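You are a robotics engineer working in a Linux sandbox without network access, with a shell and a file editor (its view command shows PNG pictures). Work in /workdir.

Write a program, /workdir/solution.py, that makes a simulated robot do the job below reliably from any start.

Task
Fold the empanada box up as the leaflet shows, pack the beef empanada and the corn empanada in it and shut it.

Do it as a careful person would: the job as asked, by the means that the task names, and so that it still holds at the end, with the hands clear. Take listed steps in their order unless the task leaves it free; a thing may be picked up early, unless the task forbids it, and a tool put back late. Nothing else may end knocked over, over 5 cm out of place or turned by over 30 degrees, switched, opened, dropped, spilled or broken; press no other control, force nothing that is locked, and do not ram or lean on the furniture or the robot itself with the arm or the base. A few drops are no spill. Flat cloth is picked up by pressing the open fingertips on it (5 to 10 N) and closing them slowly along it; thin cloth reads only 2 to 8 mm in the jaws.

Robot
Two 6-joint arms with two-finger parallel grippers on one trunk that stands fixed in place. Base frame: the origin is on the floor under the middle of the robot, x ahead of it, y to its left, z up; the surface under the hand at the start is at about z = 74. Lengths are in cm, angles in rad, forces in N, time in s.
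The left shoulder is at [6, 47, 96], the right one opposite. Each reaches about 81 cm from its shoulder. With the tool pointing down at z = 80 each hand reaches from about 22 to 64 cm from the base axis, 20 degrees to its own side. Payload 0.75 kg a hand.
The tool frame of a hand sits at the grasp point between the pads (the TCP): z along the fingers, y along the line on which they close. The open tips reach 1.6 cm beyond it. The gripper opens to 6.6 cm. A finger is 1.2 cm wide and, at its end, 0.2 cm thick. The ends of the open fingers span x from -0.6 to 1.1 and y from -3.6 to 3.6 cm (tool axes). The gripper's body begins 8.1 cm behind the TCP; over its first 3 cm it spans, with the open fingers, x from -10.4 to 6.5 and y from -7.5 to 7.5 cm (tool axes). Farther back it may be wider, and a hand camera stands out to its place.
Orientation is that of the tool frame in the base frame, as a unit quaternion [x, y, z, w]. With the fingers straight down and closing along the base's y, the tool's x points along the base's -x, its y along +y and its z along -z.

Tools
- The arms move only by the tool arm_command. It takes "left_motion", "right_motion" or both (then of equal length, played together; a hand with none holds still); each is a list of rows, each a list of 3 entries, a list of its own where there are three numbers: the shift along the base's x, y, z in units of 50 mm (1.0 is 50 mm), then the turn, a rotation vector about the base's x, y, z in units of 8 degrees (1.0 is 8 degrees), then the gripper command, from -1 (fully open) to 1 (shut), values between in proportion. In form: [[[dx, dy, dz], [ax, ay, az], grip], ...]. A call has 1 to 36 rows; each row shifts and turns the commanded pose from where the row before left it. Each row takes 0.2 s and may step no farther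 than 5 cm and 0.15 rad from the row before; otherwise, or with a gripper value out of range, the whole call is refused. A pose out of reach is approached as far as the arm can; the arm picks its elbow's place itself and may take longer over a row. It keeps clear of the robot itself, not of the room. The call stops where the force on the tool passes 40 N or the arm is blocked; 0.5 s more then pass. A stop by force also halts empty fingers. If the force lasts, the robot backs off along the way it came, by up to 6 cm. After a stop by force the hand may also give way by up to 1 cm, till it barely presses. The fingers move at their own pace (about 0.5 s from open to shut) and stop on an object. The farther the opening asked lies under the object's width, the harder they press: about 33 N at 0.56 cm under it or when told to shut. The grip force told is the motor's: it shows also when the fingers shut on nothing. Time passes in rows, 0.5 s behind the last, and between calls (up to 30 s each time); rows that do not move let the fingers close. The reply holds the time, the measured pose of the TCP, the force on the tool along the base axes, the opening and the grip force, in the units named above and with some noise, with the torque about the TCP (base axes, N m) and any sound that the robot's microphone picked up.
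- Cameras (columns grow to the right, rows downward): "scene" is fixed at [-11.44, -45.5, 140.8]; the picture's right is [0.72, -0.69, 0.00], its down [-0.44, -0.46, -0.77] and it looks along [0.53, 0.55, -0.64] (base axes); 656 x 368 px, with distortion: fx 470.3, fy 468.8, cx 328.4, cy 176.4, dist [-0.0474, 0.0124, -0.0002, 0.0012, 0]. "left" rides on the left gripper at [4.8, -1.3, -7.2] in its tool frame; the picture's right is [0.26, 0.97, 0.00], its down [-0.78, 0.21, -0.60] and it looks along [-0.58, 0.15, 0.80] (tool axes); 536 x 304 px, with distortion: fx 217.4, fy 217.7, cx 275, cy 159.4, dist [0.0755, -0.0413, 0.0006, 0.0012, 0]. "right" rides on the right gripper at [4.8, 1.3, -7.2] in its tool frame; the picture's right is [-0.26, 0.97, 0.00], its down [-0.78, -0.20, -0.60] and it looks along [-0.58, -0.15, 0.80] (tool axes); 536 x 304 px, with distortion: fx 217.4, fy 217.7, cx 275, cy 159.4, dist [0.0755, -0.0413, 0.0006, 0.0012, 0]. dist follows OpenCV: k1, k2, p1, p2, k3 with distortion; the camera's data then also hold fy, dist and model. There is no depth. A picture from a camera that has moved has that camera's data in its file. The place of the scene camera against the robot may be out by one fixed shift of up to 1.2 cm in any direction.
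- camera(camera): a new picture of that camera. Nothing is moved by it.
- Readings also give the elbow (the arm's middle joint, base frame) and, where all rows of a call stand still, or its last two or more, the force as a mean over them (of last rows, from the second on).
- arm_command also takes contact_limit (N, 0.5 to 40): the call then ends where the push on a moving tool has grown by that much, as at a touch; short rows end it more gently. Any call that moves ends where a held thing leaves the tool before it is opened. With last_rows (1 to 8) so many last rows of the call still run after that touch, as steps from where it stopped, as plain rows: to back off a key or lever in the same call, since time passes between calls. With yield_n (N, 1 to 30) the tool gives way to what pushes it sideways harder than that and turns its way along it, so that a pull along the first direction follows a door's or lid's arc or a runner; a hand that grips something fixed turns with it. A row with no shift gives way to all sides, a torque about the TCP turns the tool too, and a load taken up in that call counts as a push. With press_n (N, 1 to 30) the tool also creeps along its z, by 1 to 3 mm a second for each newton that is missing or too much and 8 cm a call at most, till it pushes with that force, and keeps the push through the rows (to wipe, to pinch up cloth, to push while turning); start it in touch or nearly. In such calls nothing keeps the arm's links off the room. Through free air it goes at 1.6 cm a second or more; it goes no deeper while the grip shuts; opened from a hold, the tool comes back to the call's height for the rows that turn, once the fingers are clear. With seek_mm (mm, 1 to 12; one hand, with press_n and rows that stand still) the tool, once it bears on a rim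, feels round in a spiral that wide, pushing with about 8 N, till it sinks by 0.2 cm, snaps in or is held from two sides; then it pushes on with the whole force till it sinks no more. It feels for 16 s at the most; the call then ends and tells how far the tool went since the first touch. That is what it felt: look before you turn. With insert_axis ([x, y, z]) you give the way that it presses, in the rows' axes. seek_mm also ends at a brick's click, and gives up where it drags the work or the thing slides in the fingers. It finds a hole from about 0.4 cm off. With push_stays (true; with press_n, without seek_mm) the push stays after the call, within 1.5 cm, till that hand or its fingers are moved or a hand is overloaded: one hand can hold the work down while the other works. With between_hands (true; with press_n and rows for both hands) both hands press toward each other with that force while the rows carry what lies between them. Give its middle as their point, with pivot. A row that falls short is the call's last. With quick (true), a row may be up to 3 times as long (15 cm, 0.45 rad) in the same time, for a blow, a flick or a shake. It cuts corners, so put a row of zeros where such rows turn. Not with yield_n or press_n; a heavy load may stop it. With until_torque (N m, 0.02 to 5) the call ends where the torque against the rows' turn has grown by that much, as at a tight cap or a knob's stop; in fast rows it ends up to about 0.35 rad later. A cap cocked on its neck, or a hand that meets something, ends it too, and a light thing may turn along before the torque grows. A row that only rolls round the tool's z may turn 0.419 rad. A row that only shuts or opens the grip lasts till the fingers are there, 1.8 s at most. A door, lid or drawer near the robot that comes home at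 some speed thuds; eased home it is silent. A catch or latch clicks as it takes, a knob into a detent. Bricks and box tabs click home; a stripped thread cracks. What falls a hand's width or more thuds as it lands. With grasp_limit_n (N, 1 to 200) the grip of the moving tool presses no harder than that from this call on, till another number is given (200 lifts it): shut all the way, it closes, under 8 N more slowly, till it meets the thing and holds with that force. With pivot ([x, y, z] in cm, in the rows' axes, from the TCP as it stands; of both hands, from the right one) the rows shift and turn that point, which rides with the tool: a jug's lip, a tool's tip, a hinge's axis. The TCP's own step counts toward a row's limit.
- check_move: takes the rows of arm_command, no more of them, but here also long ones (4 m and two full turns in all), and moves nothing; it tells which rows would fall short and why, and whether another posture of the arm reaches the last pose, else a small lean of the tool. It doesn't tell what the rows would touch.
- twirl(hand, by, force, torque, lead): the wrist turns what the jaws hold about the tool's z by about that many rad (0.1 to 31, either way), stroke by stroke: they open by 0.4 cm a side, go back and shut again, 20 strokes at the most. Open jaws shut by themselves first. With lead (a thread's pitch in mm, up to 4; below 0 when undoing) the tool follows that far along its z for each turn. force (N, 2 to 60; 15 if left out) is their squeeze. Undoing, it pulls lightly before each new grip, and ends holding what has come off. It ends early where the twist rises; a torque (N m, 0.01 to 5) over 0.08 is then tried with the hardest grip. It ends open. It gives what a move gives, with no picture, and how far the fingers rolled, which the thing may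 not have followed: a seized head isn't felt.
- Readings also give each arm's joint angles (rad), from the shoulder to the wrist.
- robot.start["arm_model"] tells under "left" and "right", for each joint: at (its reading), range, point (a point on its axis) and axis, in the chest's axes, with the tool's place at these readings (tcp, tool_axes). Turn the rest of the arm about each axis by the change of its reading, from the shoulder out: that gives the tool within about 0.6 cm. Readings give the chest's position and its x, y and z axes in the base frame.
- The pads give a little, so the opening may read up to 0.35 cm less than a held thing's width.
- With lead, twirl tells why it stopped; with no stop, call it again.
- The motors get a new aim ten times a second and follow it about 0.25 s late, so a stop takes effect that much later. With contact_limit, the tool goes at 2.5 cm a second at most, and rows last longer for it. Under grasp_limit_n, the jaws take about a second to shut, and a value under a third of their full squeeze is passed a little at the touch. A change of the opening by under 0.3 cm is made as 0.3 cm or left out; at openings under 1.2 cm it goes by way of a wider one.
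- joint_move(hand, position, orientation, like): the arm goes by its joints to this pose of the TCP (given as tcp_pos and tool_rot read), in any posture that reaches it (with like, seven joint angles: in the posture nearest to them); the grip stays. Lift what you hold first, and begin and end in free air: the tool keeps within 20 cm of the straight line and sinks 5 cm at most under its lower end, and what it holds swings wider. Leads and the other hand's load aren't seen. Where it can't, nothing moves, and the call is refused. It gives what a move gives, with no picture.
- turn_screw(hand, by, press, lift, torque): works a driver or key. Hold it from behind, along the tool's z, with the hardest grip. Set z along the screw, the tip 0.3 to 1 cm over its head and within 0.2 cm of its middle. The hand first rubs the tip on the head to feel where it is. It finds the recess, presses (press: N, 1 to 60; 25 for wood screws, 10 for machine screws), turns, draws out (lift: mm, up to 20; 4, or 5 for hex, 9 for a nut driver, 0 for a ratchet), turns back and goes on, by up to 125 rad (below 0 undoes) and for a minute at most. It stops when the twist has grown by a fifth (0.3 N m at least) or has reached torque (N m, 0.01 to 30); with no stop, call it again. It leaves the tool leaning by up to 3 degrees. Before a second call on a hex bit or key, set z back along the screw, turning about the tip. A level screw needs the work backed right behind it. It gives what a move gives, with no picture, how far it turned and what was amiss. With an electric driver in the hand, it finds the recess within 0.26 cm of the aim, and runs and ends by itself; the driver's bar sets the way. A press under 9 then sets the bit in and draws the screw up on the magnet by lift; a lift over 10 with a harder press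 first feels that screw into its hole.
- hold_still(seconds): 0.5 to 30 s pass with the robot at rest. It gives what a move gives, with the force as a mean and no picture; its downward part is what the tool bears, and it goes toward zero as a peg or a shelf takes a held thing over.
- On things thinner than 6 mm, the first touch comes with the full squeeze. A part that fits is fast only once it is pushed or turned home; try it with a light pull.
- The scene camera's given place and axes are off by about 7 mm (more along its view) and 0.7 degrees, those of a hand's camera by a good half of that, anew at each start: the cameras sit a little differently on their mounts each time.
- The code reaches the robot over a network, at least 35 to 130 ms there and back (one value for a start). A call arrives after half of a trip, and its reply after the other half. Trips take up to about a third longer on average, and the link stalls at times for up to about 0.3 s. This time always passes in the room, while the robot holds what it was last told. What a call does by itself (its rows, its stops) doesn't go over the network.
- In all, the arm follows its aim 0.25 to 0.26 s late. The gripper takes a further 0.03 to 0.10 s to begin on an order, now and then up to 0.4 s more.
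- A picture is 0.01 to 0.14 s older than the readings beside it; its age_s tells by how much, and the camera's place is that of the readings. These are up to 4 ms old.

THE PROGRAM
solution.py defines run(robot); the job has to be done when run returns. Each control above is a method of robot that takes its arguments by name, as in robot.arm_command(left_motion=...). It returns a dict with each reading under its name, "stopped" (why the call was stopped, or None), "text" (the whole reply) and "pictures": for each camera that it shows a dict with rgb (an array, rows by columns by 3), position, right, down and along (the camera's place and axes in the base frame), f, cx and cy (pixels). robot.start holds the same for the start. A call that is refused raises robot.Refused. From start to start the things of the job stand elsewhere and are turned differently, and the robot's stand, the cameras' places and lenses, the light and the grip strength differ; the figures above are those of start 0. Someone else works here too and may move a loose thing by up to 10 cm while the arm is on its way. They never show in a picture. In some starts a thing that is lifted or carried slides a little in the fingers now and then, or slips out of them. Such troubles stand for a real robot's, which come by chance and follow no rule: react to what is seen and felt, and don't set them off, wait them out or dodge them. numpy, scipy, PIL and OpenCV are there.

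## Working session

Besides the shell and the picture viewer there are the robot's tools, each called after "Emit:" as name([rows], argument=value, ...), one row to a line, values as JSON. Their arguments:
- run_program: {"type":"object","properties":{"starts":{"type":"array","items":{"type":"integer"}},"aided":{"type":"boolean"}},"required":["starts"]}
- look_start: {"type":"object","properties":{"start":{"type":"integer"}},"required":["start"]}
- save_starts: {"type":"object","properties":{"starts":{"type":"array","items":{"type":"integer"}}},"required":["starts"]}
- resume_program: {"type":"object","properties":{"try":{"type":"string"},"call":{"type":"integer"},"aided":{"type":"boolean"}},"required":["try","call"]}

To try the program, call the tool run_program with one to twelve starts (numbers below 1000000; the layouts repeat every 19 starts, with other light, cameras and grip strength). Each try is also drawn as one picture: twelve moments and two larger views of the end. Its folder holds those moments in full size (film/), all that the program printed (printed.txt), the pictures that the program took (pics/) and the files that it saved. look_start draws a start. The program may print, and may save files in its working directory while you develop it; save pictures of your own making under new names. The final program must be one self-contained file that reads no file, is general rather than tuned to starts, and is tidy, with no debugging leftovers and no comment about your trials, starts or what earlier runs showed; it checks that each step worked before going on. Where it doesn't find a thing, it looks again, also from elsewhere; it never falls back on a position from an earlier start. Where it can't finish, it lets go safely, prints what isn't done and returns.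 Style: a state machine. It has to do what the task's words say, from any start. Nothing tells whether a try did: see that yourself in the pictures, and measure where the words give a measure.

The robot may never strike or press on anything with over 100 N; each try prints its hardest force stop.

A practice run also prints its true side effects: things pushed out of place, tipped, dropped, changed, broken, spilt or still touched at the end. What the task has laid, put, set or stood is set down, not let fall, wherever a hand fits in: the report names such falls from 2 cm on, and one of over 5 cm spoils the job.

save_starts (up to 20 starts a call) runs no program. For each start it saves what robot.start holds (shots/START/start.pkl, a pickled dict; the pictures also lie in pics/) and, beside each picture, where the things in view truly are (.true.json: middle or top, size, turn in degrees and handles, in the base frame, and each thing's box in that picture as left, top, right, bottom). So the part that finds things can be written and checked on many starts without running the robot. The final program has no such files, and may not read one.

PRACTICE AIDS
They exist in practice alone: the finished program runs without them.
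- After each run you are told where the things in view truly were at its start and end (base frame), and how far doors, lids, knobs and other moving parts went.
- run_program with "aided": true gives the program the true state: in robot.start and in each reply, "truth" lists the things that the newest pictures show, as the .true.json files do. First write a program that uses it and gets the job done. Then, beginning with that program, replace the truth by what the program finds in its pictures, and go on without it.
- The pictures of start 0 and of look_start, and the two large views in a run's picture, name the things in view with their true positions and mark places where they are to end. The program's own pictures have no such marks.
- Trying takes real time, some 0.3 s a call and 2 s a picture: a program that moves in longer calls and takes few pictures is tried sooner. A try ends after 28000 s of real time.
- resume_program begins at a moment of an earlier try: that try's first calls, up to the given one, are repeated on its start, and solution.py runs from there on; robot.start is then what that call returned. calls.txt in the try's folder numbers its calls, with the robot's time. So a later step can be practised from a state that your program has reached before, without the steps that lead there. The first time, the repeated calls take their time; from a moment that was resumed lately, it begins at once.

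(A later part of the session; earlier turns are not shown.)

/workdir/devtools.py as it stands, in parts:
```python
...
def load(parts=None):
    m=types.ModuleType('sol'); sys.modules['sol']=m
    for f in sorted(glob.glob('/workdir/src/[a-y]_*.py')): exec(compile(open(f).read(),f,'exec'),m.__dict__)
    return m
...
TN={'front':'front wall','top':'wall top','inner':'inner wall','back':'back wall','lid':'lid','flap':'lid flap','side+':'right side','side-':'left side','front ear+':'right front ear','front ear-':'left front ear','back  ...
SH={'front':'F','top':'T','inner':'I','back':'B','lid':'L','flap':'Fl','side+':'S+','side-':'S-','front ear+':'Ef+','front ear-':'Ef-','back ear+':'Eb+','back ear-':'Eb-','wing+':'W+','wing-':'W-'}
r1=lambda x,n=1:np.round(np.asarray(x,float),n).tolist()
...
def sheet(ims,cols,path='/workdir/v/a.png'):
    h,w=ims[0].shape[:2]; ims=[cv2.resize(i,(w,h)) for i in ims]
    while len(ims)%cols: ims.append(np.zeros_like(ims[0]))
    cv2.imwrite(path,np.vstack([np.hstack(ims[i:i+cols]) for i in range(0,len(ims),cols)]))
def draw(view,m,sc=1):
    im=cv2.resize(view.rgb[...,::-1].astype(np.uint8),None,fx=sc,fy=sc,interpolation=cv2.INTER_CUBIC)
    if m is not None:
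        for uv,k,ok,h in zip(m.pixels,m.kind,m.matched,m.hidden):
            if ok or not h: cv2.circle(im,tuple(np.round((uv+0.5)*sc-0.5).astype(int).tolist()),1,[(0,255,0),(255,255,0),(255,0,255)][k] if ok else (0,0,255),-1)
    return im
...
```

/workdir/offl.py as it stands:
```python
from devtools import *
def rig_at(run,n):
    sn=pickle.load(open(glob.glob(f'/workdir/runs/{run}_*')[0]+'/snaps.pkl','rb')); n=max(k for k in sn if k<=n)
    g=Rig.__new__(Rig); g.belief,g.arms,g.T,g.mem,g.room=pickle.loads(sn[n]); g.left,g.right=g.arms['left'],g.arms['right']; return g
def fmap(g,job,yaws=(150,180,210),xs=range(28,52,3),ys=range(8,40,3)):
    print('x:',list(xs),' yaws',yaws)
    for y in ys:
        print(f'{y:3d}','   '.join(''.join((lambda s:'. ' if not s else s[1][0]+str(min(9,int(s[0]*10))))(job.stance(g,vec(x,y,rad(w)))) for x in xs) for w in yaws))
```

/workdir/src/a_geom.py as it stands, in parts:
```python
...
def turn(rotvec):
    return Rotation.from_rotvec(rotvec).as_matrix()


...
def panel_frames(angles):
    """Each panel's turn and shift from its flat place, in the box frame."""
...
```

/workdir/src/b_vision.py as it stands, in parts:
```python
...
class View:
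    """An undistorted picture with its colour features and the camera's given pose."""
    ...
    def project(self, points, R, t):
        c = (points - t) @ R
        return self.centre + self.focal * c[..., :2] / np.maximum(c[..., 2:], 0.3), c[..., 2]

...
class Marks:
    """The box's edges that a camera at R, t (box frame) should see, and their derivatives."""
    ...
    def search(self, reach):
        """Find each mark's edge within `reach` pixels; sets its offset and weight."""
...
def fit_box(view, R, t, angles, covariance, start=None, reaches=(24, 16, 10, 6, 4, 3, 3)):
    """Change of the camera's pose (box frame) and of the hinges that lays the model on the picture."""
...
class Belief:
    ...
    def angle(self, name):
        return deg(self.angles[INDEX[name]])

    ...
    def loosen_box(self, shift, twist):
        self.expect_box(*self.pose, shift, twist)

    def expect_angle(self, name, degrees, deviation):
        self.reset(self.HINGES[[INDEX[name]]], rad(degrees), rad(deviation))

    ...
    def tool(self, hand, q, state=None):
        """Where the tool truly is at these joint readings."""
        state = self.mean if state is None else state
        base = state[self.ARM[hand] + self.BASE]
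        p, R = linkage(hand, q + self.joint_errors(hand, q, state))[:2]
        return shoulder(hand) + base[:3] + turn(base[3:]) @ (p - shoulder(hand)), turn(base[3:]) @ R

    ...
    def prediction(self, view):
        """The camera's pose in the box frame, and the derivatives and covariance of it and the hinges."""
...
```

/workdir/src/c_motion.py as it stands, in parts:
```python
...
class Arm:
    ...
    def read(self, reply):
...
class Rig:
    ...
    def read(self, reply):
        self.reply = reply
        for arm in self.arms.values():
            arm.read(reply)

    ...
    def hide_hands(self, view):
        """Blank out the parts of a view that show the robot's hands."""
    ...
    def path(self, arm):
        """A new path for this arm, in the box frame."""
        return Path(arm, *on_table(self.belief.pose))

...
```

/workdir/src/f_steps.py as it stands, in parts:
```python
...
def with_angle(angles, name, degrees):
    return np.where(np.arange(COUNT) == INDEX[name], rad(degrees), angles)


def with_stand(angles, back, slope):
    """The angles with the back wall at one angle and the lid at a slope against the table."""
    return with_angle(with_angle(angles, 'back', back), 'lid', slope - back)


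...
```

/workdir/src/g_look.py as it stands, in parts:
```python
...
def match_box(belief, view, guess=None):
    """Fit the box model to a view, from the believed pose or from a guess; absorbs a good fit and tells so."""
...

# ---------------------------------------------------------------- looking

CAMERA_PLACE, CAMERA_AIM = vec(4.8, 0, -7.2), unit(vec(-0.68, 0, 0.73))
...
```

```bash
cd /workdir && ./ll 300 | grep -v 'finish'
```

```text
/workdir/runs/055_start0
489 JUMP left [-0.007, -0.003, 0.004, 0.009, -0.004, -0.012]
490 JUMP right [0.003, -0.008, 0.011, -0.001, -0.004, 0.01]
LOOSE [[34.7, -21.8, 33.4], [39.0, -30.6, 17.2]] {'beef empanada': ([34.4, -21.6, 76.1], 32.0), 'corn empanada': ([38.7, -30.7, 76.1], 17.0)}
MOVE left [-8.2, -3.5, 1.8] False [29.8, 14.5, 178.1] -> [34.3, 8.5, 358.1] 19
498 look l ok 44/44 d[0.19, 0.01],0.0 err[0.3, 0.2],0 | 29.7,14.3,178 F=89 T=82 I=97 B=24 L=39 Fl=34 S+=89 S-=89 Eb+=88 Eb-=87 W+=102 W-=102 | 
499 move_box |l e[-0.03,-0.04,-0.02] 0.5 F[-0,-0,4] o0.18/33 | 29.8,14.3,178 
501 move_box |l e[0.03,0.03,0.02] 0.2 F[-2,4,1] o0.18/33 | 34.1,8.4,-2 S-=90
502 move_box |l e[-0.07,-0.1,0.05] 0.1 F[-0,0,-2] | 34.1,8.4,-2 L=38
505 look l ok 105/104 d[0.05, -0.16],-0.2 err[0.3, -0.1],-0 | 34.1,8.4,-2  | 
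JOB pack 1.00 right (-12, 0, 1, -1, -1)
509 take |r e[-0.03,-0.03,0.08] 0.3 F[1,0,2] | 34.1,8.4,-2 
510 take |r e[-0.09,-0.03,-0.06] 0.1 F[1,0,4] o4.21/5 | 34.1,8.4,-2 
511 carry |r e[-0.15,-0.04,-0.06] 0.2 F[-1,-1,-4] o4.21/4 | 34.1,8.4,-2 
512 carry |r e[-0.04,0,-0.08] 0.2 F[-4,-10,0] o4.21/4 | 34.1,8.4,-2 
513 look r ok 38/36 d[-0.04, 0.12],0.1 err[0.2, 0.0],-0 | 34.1,8.4,-2  | 
514 perform |r e[0.02,-0.04,0.09] 0.1 F[-1,-2,4] o4.21/5 | 34.1,8.4,-2 
515 perform |r e[-0.01,-0.13,-0.19] 0.2 F[-2,-4,2] o5.49/0 | 33.9,8.3,-3 S-=89
516 perform |r e[0.09,0.01,0.08] 0.4 F[1,-1,-3] | 33.9,8.2,-3 
picked at [34.6, -21.5, 33.7]
PACKED [[-3.2, 0.6, -273]] {'beef empanada': ([-3.6, 0.4, 1.6], -94.0, 0), 'corn empanada': ([6.2, -38.8, 2.1], 17.0, 0)}
LOOSE [[38.9, -30.5, 17.4]] {'beef empanada': ([30.6, 8.9, 75.6], -94.0), 'corn empanada': ([38.7, -30.7, 76.1], 17.0)}
JOB pack 1.00 right (-32, 0, 1, 1, -1)
524 take |r e[-0.08,-0.04,0.2] 0.7 F[-4,-1,1] | 33.9,8.2,-3 
525 take |r e[0.08,0.03,0.09] 0.4 F[-2,-2,4] o4.21/5 | 33.9,8.2,-3 
526 carry |r e[-0.1,0.02,0.19] 0.3 F[-1,-1,-4] o4.21/3 | 33.9,8.2,-3 
527 carry |r e[0.08,-0.09,-0.15] 0.2 F[-5,-6,1] o4.21/3 | 33.9,8.2,-3 
528 look r ok 54/54 d[-0.06, -0.03],-0.1 err[0.2, 0.1],0 | 33.9,8.2,-3  | 
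529 perform |r e[0.15,0.13,0.3] 0.5 F[-3,-6,3] o4.21/4 | 33.9,8.2,-3 
530 perform |r e[0.32,0.26,0.35] 0.8 F[-2,-3,2] o5.51/0 | 34.3,8.1,-1 
531 perform |r e[0.26,0.17,0.13] 0.6 F[1,1,-3] | 34.3,8.1,-1 
picked at [38.9, -30.6, 17.5]
PACKED [[-3.1, 0.2, -273], [3.4, 0.4, -275]] {'beef empanada': ([-3.4, 0.2, 1.6], -92.0, 0), 'corn empanada': ([3.2, 0.6, 1.6], -92.0, 0)}
JOB lid 1.00 left -1 hold [0.0, -8.0, 2.2] 20 [0.0, 0.6, -0.8]
537 begin |r e[0.06,0.04,0.06] 0.3 F[-3,-4,4] | 34.3,8.1,-1 
539 look l BAD 6/3 d[0.0, 0.0],0.0 err[0.0, 0.2],-1 | 34.3,8.1,-1  | 
540 perform |l e[-0.12,0.11,0.04] 0.4 F[-3,2,1] | 34.3,8.1,-1 B=27 L=48
541 perform |l e[-0,0.12,0.07] 0.5 F[-2,3,2] | 34.3,8.1,-1 B=26 L=56
542 perform |l e[0.04,0.28,0.01] 0.5 F[-3,3,4] | 34.3,8.1,-1 B=35 L=66
543 perform |l e[0.14,0.44,-0.02] 0.8 F[-0,5,-2] | 34.4,8.1,-2 B=56 L=65 Eb+=90
544 perform |l e[0.2,0.44,0.05] 0.7 F[-2,4,1] | 34.4,8.0,-2 B=75 L=59 Eb+=98 Eb-=88
545 perform |l e[0.08,0.32,0.02] 0.3 F[-3,5,3] | 34.4,8.1,-2 B=86 L=68 Eb+=89 Eb-=89
546 perform |r e[0.09,-0.05,0.13] 0.5 F[0,-1,-4] | 34.4,8.0,-2 B=85 L=69
547 perform |l e[0.07,0.33,-0.05] 0.2 F[-3,3,2] | 34.4,6.9,-2 B=90 L=72 Eb+=90 Eb-=90
548 perform |r e[0.23,-0.15,-0.01] 0.5 F[-4,-9,-1] |l e[0.2,0.12,0.3] 0.5 F[3,4,3] | 34.4,6.6,-2 L=64 Fl=86
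549 perform |r e[0.11,0.08,0.14] 0.5 F[-4,-8,1] |l e[0.05,-0.04,0.38] 0.6 F[4,1,-0] | 34.3,6.4,-3 B=89 L=63 Fl=109 Eb+=89
550 perform |r e[0.18,-0.19,0.09] 0.2 F[-3,-12,2] |l e[0.06,0.15,0.33] 0.4 F[2,4,2] | 34.4,6.4,-3 B=85 L=66 Fl=119 Eb-=89
551 perform |l e[0.36,0.18,1.16] 1.2 F[-10,17,23] | 34.7,6.3,-3 B=86 L=68 Fl=120
552 perform |r e[0.09,0.19,0.28] 0.7 F[3,6,-2] |l e[0.28,-0.05,0.08] 0.6 F[-1,1,5] | 34.7,6.3,-3 L=83 Fl=91
553 perform |l e[0.21,0.25,-0.07] 0.4 F[-1,3,5] | 34.7,6.3,-3 B=88 L=93 Fl=86 Eb+=90 W+=101 W-=101
554 wait 34.7,6.3,-3 L=94 S+=90 S-=90 Eb+=91 Eb-=90
555 perform |l e[0.01,-0.03,-0] 0.3 F[4,-2,-1] | 34.7,6.3,-3 Eb+=90 Eb-=89
560 look l ok 88/101 d[1.07, -1.77],-0.5 err[0.7, 0.3],0 | 34.7,6.3,-3  | S+~94
```

```bash
cd /workdir
python3 - <<'EOF'
s=open('src/g_look.py').read()
new='''def resemblance(view, R, t, angles):
    """How well the box with these hinge angles explains a view from R, t (box frame), by its area and its edges."""
    covered = np.zeros(view.pale.shape, np.uint8)
    for outline, axes, shift in zip(OUTLINE, *panel_frames(angles)):
        pixels = view.project(np.insert(outline, 2, HALF, 1) @ axes.T + shift, R, t)[0]
        cv2.fillConvexPoly(covered, (8 * pixels).round().astype(np.int32), 1, shift=3)
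    area = (view.pale - view.table)[covered > 0].sum() * (norm(t) / view.focal[0])**2
    marks = Marks(view, R, t, angles)
    if len(marks.kind) == 0:
        return area
    marks.search(4)
    return 0.7 * area + (marks.weight * np.exp(-(marks.offset / 3)**2) - 0.25 * ~marks.hidden).sum()


def scan_hinges(belief, views, names):
    """Try these hinges at all angles, and expect them where they explain the views best."""
    cameras = []
    for view in views:
        R, t, _, covariance = belief.prediction(view)
        fit = fit_box(view, R, t, belief.angles, covariance)
        if fit is not None:
            cameras.append((view, turn(fit[0][3:6]) @ R, t + fit[0][:3]))
    expected = angles = belief.angles

    def score(option):
        return sum(resemblance(*camera, option) for camera in cameras) - 1.5 * np.abs(option - expected).sum()

    for name in names * min(len(names), 2):
        options = [with_angle(angles, name, a) for a in range(0, 126, 3 if name in ('back', 'lid') else 6)]
        if name == 'back':
            slope = deg(angles[INDEX['back']] + angles[INDEX['lid']])
            options += [with_stand(angles, a, slope) for a in range(0, 93, 4)]
        angles = max([angles] + options, key=score)
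    for name in names:
        belief.expect_angle(name, deg(angles[INDEX[name]]), 5)


# ---------------------------------------------------------------- looking
'''
s=s.replace("# ---------------------------------------------------------------- looking\n",new)
open('src/g_look.py','w').write(s)
EOF
cat > /tmp/s1.py <<'EOF'
import sys; sys.path.insert(0,'/workdir')
from devtools import *
D=[]
for f in sorted(glob.glob('/workdir/runs/0[2-5]*/v*_*.pkl')):
    try: d=pickle.load(open(f,'rb'))
    except Exception as e: continue
    if 'empanada box' not in d['T'] or not d['belief'].has_box: continue
    a={n:round(d['T'].get('empanada box '+t,{}).get('now',0)) for n,t in TN.items()}
    if d['camera']=='scene': h=99
    else: h=d['belief'].tool(d['camera'],d['joints'])[0][2]-74
    if h>10.5 and any(abs(x)>8 for x in a.values()): print(f[14:],f'h{h:.0f}',' '.join(f'{SH[n]}{x}' for n,x in a.items() if abs(x)>3))
EOF
python3 /tmp/s1.py | awk '{k=$0; sub(/^[^ ]* [^ ]* /,"",k); if(!(k in s)){s[k]=1; print}}' | cut -c1-140
```

```text
025_start0/v049_left.pkl h18 S+14 Eb+29
025_start0/v071_left.pkl h16 S+49 Eb+29
025_start0/v121_left.pkl h18 S+48 Eb+23
026_start0/v051_left.pkl h18 S+10 Eb+11
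028_start0/v073_left.pkl h16 S+80 Eb+8
028_start0/v082_left.pkl h18 S+80 Eb+9
028_start0/v098_left.pkl h18 S+80 S-10 Eb+9 Eb-18
028_start0/v120_left.pkl h18 S+80 S-61 Eb+9 Eb-13
029_start0/v134_left.pkl h18 S+80 S-58 Ef-85 Eb+9 Eb-13
029_start0/v147_left.pkl h18 S+80 S-56 Ef-85 Eb+9 Eb-86
029_start0/v169_left.pkl h18 S+75 S-56 Ef-85 Eb+85 Eb-86
029_start0/v178_left.pkl h18 S+81 S-56 Ef-85 Eb+85 Eb-86
029_start0/v191_left.pkl h18 S+75 S-56 Ef+90 Ef-85 Eb+85 Eb-86
030_start0/v200_left.pkl h18 S+81 S-56 Ef+90 Ef-85 Eb+85 Eb-86
030_start0/v218_left.pkl h18 T10 S+81 S-56 Ef+90 Ef-85 Eb+85 Eb-86
032_start0/v231_left.pkl h18 T36 S+81 S-56 Ef+90 Ef-85 Eb+85 Eb-86
034_start0/v105_left.pkl h18 S-10 Eb+4 Eb-9
034_start0/v130_left.pkl h18 S-81 Eb+4 Eb-8
034_start0/v143_left.pkl h18 F-5 S-81 Ef-33 Eb+4 Eb-8
034_start0/v158_left.pkl h18 S-81 Ef-33 Eb+4 Eb-82
034_start0/v180_left.pkl h18 S-81 Ef-33 Eb+6 Eb-82
035_start0/v053_left.pkl h18 S+12 Eb+9
035_start0/v076_left.pkl h16 S+84
035_start0/v104_left.pkl h18 S+84 S-11 Eb-9
035_start0/v118_left.pkl h18 S+84 S-82 Eb-6
035_start0/v132_left.pkl h18 S+84 S-82 Ef-73 Eb-6
035_start0/v146_left.pkl h18 S+84 S-82 Ef-72 Eb-72
035_start0/v169_left.pkl h18 S+84 S-82 Ef-72 Eb+73 Eb-72
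035_start0/v183_left.pkl h18 S+84 S-82 Ef+72 Ef-72 Eb+73 Eb-72
037_start0/v217_left.pkl h18 F49 T38 I58 S+84 S-82 Ef+82 Ef-80 Eb+62 Eb-72
042_start0/v223_left.pkl h18 F89 T81 I98 S+89 S-89 Ef+90 Ef-90 Eb+62 Eb-72
042_start0/v232_left.pkl h18 F89 T81 I98 S+89 S-90 Ef+90 Ef-90 Eb+62 Eb-72
044_start0/v270_left.pkl h21 F89 T81 I98 L50 Fl34 S+89 S-90 Ef+90 Ef-90 Eb+62 Eb-72
045_start0/v281_left.pkl h18 F89 T81 I98 L50 Fl34 S+90 S-90 Ef+90 Ef-90 Eb+62 Eb-72
045_start0/v296_left.pkl h21 F89 T81 I98 L51 Fl19 S+90 S-90 Ef+90 Ef-90 Eb+62 Eb-72 W+75
045_start0/v319_left.pkl h21 F89 T81 I98 L56 Fl20 S+90 S-90 Ef+90 Ef-90 Eb+62 Eb-72 W+75
045_start0/v328_left.pkl h18 F89 T81 I98 L55 Fl20 S+90 S-90 Ef+90 Ef-90 Eb+62 Eb-72 W+75
045_start0/v342_left.pkl h21 F89 T81 I98 L56 Fl19 S+90 S-90 Ef+90 Ef-90 Eb+62 Eb-72 W+75 W-75
045_start0/v347_right.pkl h18 F89 T82 I98 L56 Fl19 S+90 S-90 Ef+90 Ef-90 Eb+62 Eb-72 W+75 W-75
046_start0/v381_left.pkl h21 F89 T82 I98 L56 Fl19 S+90 S-90 Ef+90 Ef-90 Eb+62 Eb-72 W+75 W-102
046_start0/v402_left.pkl h21 F89 T82 I98 L56 Fl19 S+90 S-90 Ef+90 Ef-90 Eb+62 Eb-72 W+102 W-102
047_start0/v413_left.pkl h18 F89 T82 I98 L54 Fl19 S+90 S-90 Ef+90 Ef-90 Eb+62 Eb-72 W+102 W-102
048_start0/v413_left.pkl h18 F89 T82 I98 L55 Fl19 S+90 S-90 Ef+90 Ef-90 Eb+62 Eb-72 W+102 W-102
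048_start0/v427_left.pkl h21 F89 T82 I98 L34 Fl67 S+90 S-90 Ef+90 Ef-90 Eb+62 Eb-72 W+102 W-102
048_start0/v433_right.pkl h13 F89 T82 I97 L34 Fl67 S+90 S-90 Ef+90 Ef-90 Eb+62 Eb-72 W+102 W-102
049_start0/v463_left.pkl h21 F89 T82 I97 L39 Fl104 S+89 S-89 Ef+90 Ef-90 Eb+73 Eb-72 W+102 W-102
049_start0/v472_left.pkl h18 F89 T82 I97 L38 Fl104 S+89 S-89 Ef+90 Ef-90 Eb+73 Eb-72 W+102 W-102
051_start0/v483_left.pkl h18 F89 T82 I97 L38 Fl104 S+90 S-89 Ef+90 Ef-90 Eb+73 Eb-72 W+102 W-102
051_start0/v497_left.pkl h16 F89 T82 I97 L37 Fl104 S+89 S-89 Ef+90 Ef-90 Eb+77 Eb-72 W+102 W-102
051_start0/v520_left.pkl h18 F89 T82 I97 L36 Fl104 S+89 S-89 Ef+90 Ef-90 Eb+77 Eb-76 W+102 W-102
051_start0/v529_left.pkl h16 F89 T82 I97 L36 Fl104 S+89 S-90 Ef+90 Ef-90 Eb+77 Eb-76 W+102 W-102
051_start0/v558_left.pkl h21 F89 T82 I97 B21 L42 Fl104 S+89 S-89 Ef+90 Ef-90 Eb+79 Eb-79 W+102 W-102
052_start0/v488_left.pkl h18 F89 T82 I97 L38 Fl104 S+89 S-89 Ef+90 Ef-90 Eb+87 Eb-72 W+102 W-102
052_start0/v497_left.pkl h18 F89 T82 I97 L37 Fl104 S+89 S-89 Ef+90 Ef-90 Eb+87 Eb-72 W+102 W-102
052_start0/v511_left.pkl h18 F89 T82 I97 L37 Fl104 S+89 S-89 Ef+90 Ef-90 Eb+87 Eb-89 W+102 W-102
052_start0/v520_left.pkl h18 F89 T82 I97 L37 Fl104 S+89 S-90 Ef+90 Ef-90 Eb+87 Eb-89 W+102 W-102
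052_start0/v547_left.pkl h21 F89 T82 I97 B27 L42 Fl104 S+89 S-90 Ef+90 Ef-90 Eb+87 Eb-88 W+102 W-102
052_start0/v570_left.pkl h21 F89 T82 I97 B51 L49 Fl103 S+89 S-90 Ef+90 Ef-90 Eb+87 Eb-89 W+102 W-102
053_start0/v427_left.pkl h16 F89 T82 I98 L43 Fl19 S+89 S-90 Ef+90 Ef-90 Eb+88 Eb-72 W+102 W-102
053_start0/v436_left.pkl h18 F89 T82 I97 L43 Fl19 S+89 S-90 Ef+90 Ef-90 Eb+88 Eb-72 W+102 W-102
053_start0/v452_left.pkl h16 F89 T82 I97 L43 Fl19 S+89 S-89 Ef+90 Ef-90 Eb+88 Eb-87 W+102 W-102
053_start0/v461_left.pkl h18 F89 T82 I97 L44 Fl19 S+89 S-89 Ef+90 Ef-90 Eb+88 Eb-87 W+102 W-102
053_start0/v480_left.pkl h21 F89 T82 I97 B25 L39 Fl34 S+89 S-89 Ef+90 Ef-90 Eb+88 Eb-87 W+102 W-102
053_start0/v489_left.pkl h18 F89 T82 I97 B24 L39 Fl34 S+89 S-89 Ef+90 Ef-90 Eb+88 Eb-87 W+102 W-102
054_start0/v520_left.pkl h21 F89 T82 I97 B87 L94 Fl85 S+90 S-90 Ef+90 Ef-90 Eb+89 Eb-89 W+101 W-101
055_start0/v505_left.pkl h18 F89 T82 I97 B24 L38 Fl34 S+89 S-90 Ef+90 Ef-90 Eb+88 Eb-87 W+102 W-102
055_start0/v518_right.pkl h20 F89 T82 I97 B24 L38 Fl34 S+89 S-89 Ef+90 Ef-90 Eb+88 Eb-87 W+102 W-102
055_start0/v560_left.pkl h23 F89 T82 I97 B88 L94 Fl86 S+90 S-90 Ef+90 Ef-90 Eb+90 Eb-89 W+101 W-101
```

```bash
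cd /workdir && python3 /tmp/s1.py | awk '{k=$0; sub(/^[^ ]* [^ ]* /,"",k); if(!(k in s)){s[k]=1; print $1}}' > /tmp/views.txt; cat > /tmp/s2.py <<'EOF'
import sys; sys.path.insert(0,'/workdir')
from devtools import *
from offl import rig_at
rng=np.random.default_rng(0)
def load_view(f):
    d=pickle.load(open('/workdir/runs/'+f,'rb')); v=View(d['pic']); v.camera=d['camera']; v.joints,v.mount=d['joints'],d['mount']
    g=rig_at(f[:3],int(f.split('/v')[1][:3])); g.belief=d['belief']
    for a in g.arms.values(): a.belief=g.belief
    g.hide_hands(v); return d,v
def groups(a):
    if a['lid']>5: return [['back','lid','flap'],['wing+'],['wing-'],['back ear+'],['back ear-']]
    if a['top']>5: return [['front','top','inner']]
    return [['side'+e,'front ear'+e,'back ear'+e] for e in '+-']
if __name__=='__main__':
  E={}
  for f in open('/tmp/views.txt').read().split()[int(sys.argv[1])::int(sys.argv[2])]:
    d,v=load_view(f); a={n:d['T'].get('empanada box '+t,{}).get('now',0) for n,t in TN.items()}; o=''
    for grp in groups(a):
        b=copy.deepcopy(d['belief']); b.loosen_box(0.8,0.04)
        for n in TN: b.expect_angle(n,a[n]+rng.normal()*1.5*(abs(a[n])>3),3 if abs(a[n])>3 else 1)
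        for n in grp: b.expect_angle(n,np.clip(a[n]+rng.choice([-1,1])*rng.uniform(0,12 if n in('back','lid') or n[:4]=='side' else 45),0,110),8)
        t=time.time(); scan_hinges(b,[v],grp); sc={n:b.angle(n) for n in grp}; ok=match_box(b,v)
        for n in grp:
            e=b.angle(n)-a[n]; E.setdefault(SH[n].rstrip('+-'),[]).append(e)
            if abs(e)>5 or not ok: o+=f" {SH[n]}{a[n]:.0f}:{sc[n]:.0f}/{b.angle(n):.0f}"+('' if ok else '!')
    if o: print(f,o)
  for k,e in E.items(): e=vec(e); print(k,len(e),'median',r1(np.median(e)),'p80',r1(np.percentile(abs(e),80)),'max',r1(abs(e).max()))
  print(time.time()-t)
EOF
(python3 /tmp/s2.py 0 2 > /tmp/o0 &) ; python3 /tmp/s2.py 1 2 > /tmp/o1; sleep 5; cat /tmp/o0 /tmp/o1
```

```text
025_start0/v049_left.pkl  S+14:6/5 Ef+0:6/6 Eb+29:16/16
025_start0/v121_left.pkl  Eb+23:29/29
028_start0/v073_left.pkl  Eb+8:0/0
028_start0/v098_left.pkl  Eb+9:34/34 Eb-18:48/48
029_start0/v134_left.pkl  Eb+9:48/48 Eb-13:6/6
029_start0/v169_left.pkl  Eb+85:110/110
029_start0/v191_left.pkl  Eb+85:102/102
030_start0/v218_left.pkl  F0:6/5 T10:0/-0
034_start0/v105_left.pkl  Eb+4:41/41 Ef-0:6/6 Eb-9:34/34
034_start0/v143_left.pkl  Eb+4:14/14
034_start0/v180_left.pkl  Eb+6:39/39 Ef-33:6/6
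035_start0/v076_left.pkl  Eb+-1:43/43
035_start0/v118_left.pkl  Ef--1:6/6
035_start0/v146_left.pkl  Eb+-1:24/24
035_start0/v183_left.pkl  Eb+73:38/38
042_start0/v223_left.pkl  T81:108/109 I98:90/89
044_start0/v270_left.pkl  Fl34:0/-0
045_start0/v296_left.pkl  Fl19:6/6 W+75:60/60
045_start0/v328_left.pkl  B-0:48/36 L55:38/32 Fl20:8/8 W+75:6/6 W-0:6/6
045_start0/v347_right.pkl  B0:16/15 L56:41/44 Fl19:6/7 W+75:110/110 Eb+62:38/38 Eb-72:108/108
046_start0/v402_left.pkl  Fl19:12/12
048_start0/v433_right.pkl  B0:68/68! L34:7/7! Fl67:12/12! W+102:36/36 W-102:91/91 Eb+62:83/83 Eb-72:99/99
049_start0/v472_left.pkl  Fl104:110/110
051_start0/v497_left.pkl  Fl104:110/110 W+102:66/66
051_start0/v529_left.pkl  Fl104:87/87
052_start0/v488_left.pkl  L38:6/6 Fl104:110/110 W+102:110/110 W-102:90/90
052_start0/v511_left.pkl  L37:6/7 Fl104:68/68
052_start0/v547_left.pkl  W-102:108/107
053_start0/v427_left.pkl  Fl19:0/0 W+102:110/110
053_start0/v452_left.pkl  L43:34/34 Fl19:49/49 W+102:110/110 W-102:72/72 Eb+88:102/102
053_start0/v480_left.pkl  Fl34:0/-0
054_start0/v520_left.pkl  B87:92/93 L94:87/85 Fl85:54/54 W+101:0/-1 W-101:48/49 Eb+89:78/79 Eb-89:78/79
055_start0/v518_right.pkl  B24:15/14 L38:51/50 Fl34:54/54 W-102:108/108
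S 28 median 1.0 p80 2.0 max 9.0
Ef 28 median -0.1 p80 3.5 max 27.1
Eb 64 median 0.2 p80 22.3 max 44.1
F 2 median 2.6 p80 4.2 max 5.3
T 2 median 8.9 p80 24.2 max 27.7
I 2 median -4.4 p80 7.4 max 9.1
B 18 median 1.4 p80 8.0 max 68.0
L 18 median -4.3 p80 18.6 max 32.0
Fl 18 median -12.0 p80 32.9 max 55.3
W 36 median 0.5 p80 15.4 max 102.0
0.21667146682739258
025_start0/v071_left.pkl  Eb+29:16/16
026_start0/v051_left.pkl  S+10:0/1 Eb+11:17/17 Ef-0:6/6
028_start0/v082_left.pkl  S-0:18/19 Eb-0:36/37
028_start0/v120_left.pkl  Eb+9:34/34 S-61:6/10
029_start0/v147_left.pkl  Eb+9:48/48
029_start0/v178_left.pkl  Eb+85:102/102 Ef-85:46/46
030_start0/v200_left.pkl  Ef-85:90/90
032_start0/v231_left.pkl  F0:12/10 T36:0/-1
034_start0/v130_left.pkl  Eb+4:41/41
034_start0/v158_left.pkl  Eb+4:14/14
035_start0/v053_left.pkl  S+12:6/5 Eb+9:42/42
035_start0/v104_left.pkl  Eb+-1:43/43 Ef-1:6/6
035_start0/v169_left.pkl  Eb+73:84/84
037_start0/v217_left.pkl  F49:60/61 T38:18/19 I58:18/19
042_start0/v232_left.pkl  T81:110/108 I98:110/110
045_start0/v281_left.pkl  Fl34:29/29 W-0:6/5
045_start0/v319_left.pkl  Fl20:0/-0 W+75:70/70
045_start0/v342_left.pkl  Fl19:6/6
046_start0/v381_left.pkl  Fl19:6/6 W+75:70/70
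047_start0/v413_left.pkl  Fl19:0/-0 Eb+62:6/6
048_start0/v427_left.pkl  Fl67:60/60
049_start0/v463_left.pkl  L39:30/33
051_start0/v520_left.pkl  L36:0/-0 Fl104:96/96 W+102:108/108 W-102:66/66
051_start0/v558_left.pkl  W-102:110/109
052_start0/v497_left.pkl  L37:6/6 Fl104:62/62 W-102:108/108 Eb+87:78/81 Eb-72:66/67
052_start0/v520_left.pkl  L37:29/29 Fl104:96/96
052_start0/v570_left.pkl  Fl103:120/123
053_start0/v436_left.pkl  B-0:6/6 Fl19:33/33 W+102:96/96 Eb+88:108/108
053_start0/v461_left.pkl  L44:36/37 Fl19:30/30 Eb+88:108/108
053_start0/v489_left.pkl  B24:64/64 L39:17/17 W+102:36/36
055_start0/v505_left.pkl  L38:0/-1 Fl34:73/73 W+102:84/84 W-102:90/90 Eb+88:84/82
055_start0/v560_left.pkl  B88:72/70 Fl86:56/56 W+101:48/51 W-101:76/76 Eb+90:96/96 Eb-89:96/96
S 26 median 0.4 p80 2.7 max 51.1
Ef 26 median -0.0 p80 4.8 max 39.1
Eb 62 median 0.3 p80 9.4 max 55.9
F 3 median 10.1 p80 11.4 max 12.2
T 3 median -19.6 p80 32.4 max 36.3
I 3 median -0.5 p80 28.8 max 39.8
B 18 median 0.7 p80 4.3 max 39.8
L 18 median -2.2 p80 16.3 max 39.0
Fl 18 median -6.3 p80 19.9 max 41.7
W 36 median 0.5 p80 6.3 max 65.9
0.21747422218322754
```

```bash
cd /workdir && cat > /tmp/s3.py <<'EOF'
import sys; sys.path.insert(0,'/workdir'); sys.path.insert(0,'/tmp')
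from s2 import *
ims=[]
for f in sys.argv[1:]:
    d,v=load_view(f); b=d['belief']; b.loosen_box(0.8,0.04)
    for n,t in TN.items(): b.expect_angle(n,d['T'].get('empanada box '+t,{}).get('now',0),1)
    match_box(b,v); im=draw(v,v.marks,2); c=np.clip(v.marks.pixels.mean(0)*2,[320,230],[1072-320,608-230]).astype(int); ims.append(im[c[1]-230:c[1]+230,c[0]-320:c[0]+320])
sheet(ims,2)
EOF
python3 /tmp/s3.py 035_start0/v053_left.pkl 035_start0/v146_left.pkl 045_start0/v296_left.pkl 053_start0/v489_left.pkl 037_start0/v217_left.pkl 055_start0/v560_left.pkl
```

```text
(no output)
```

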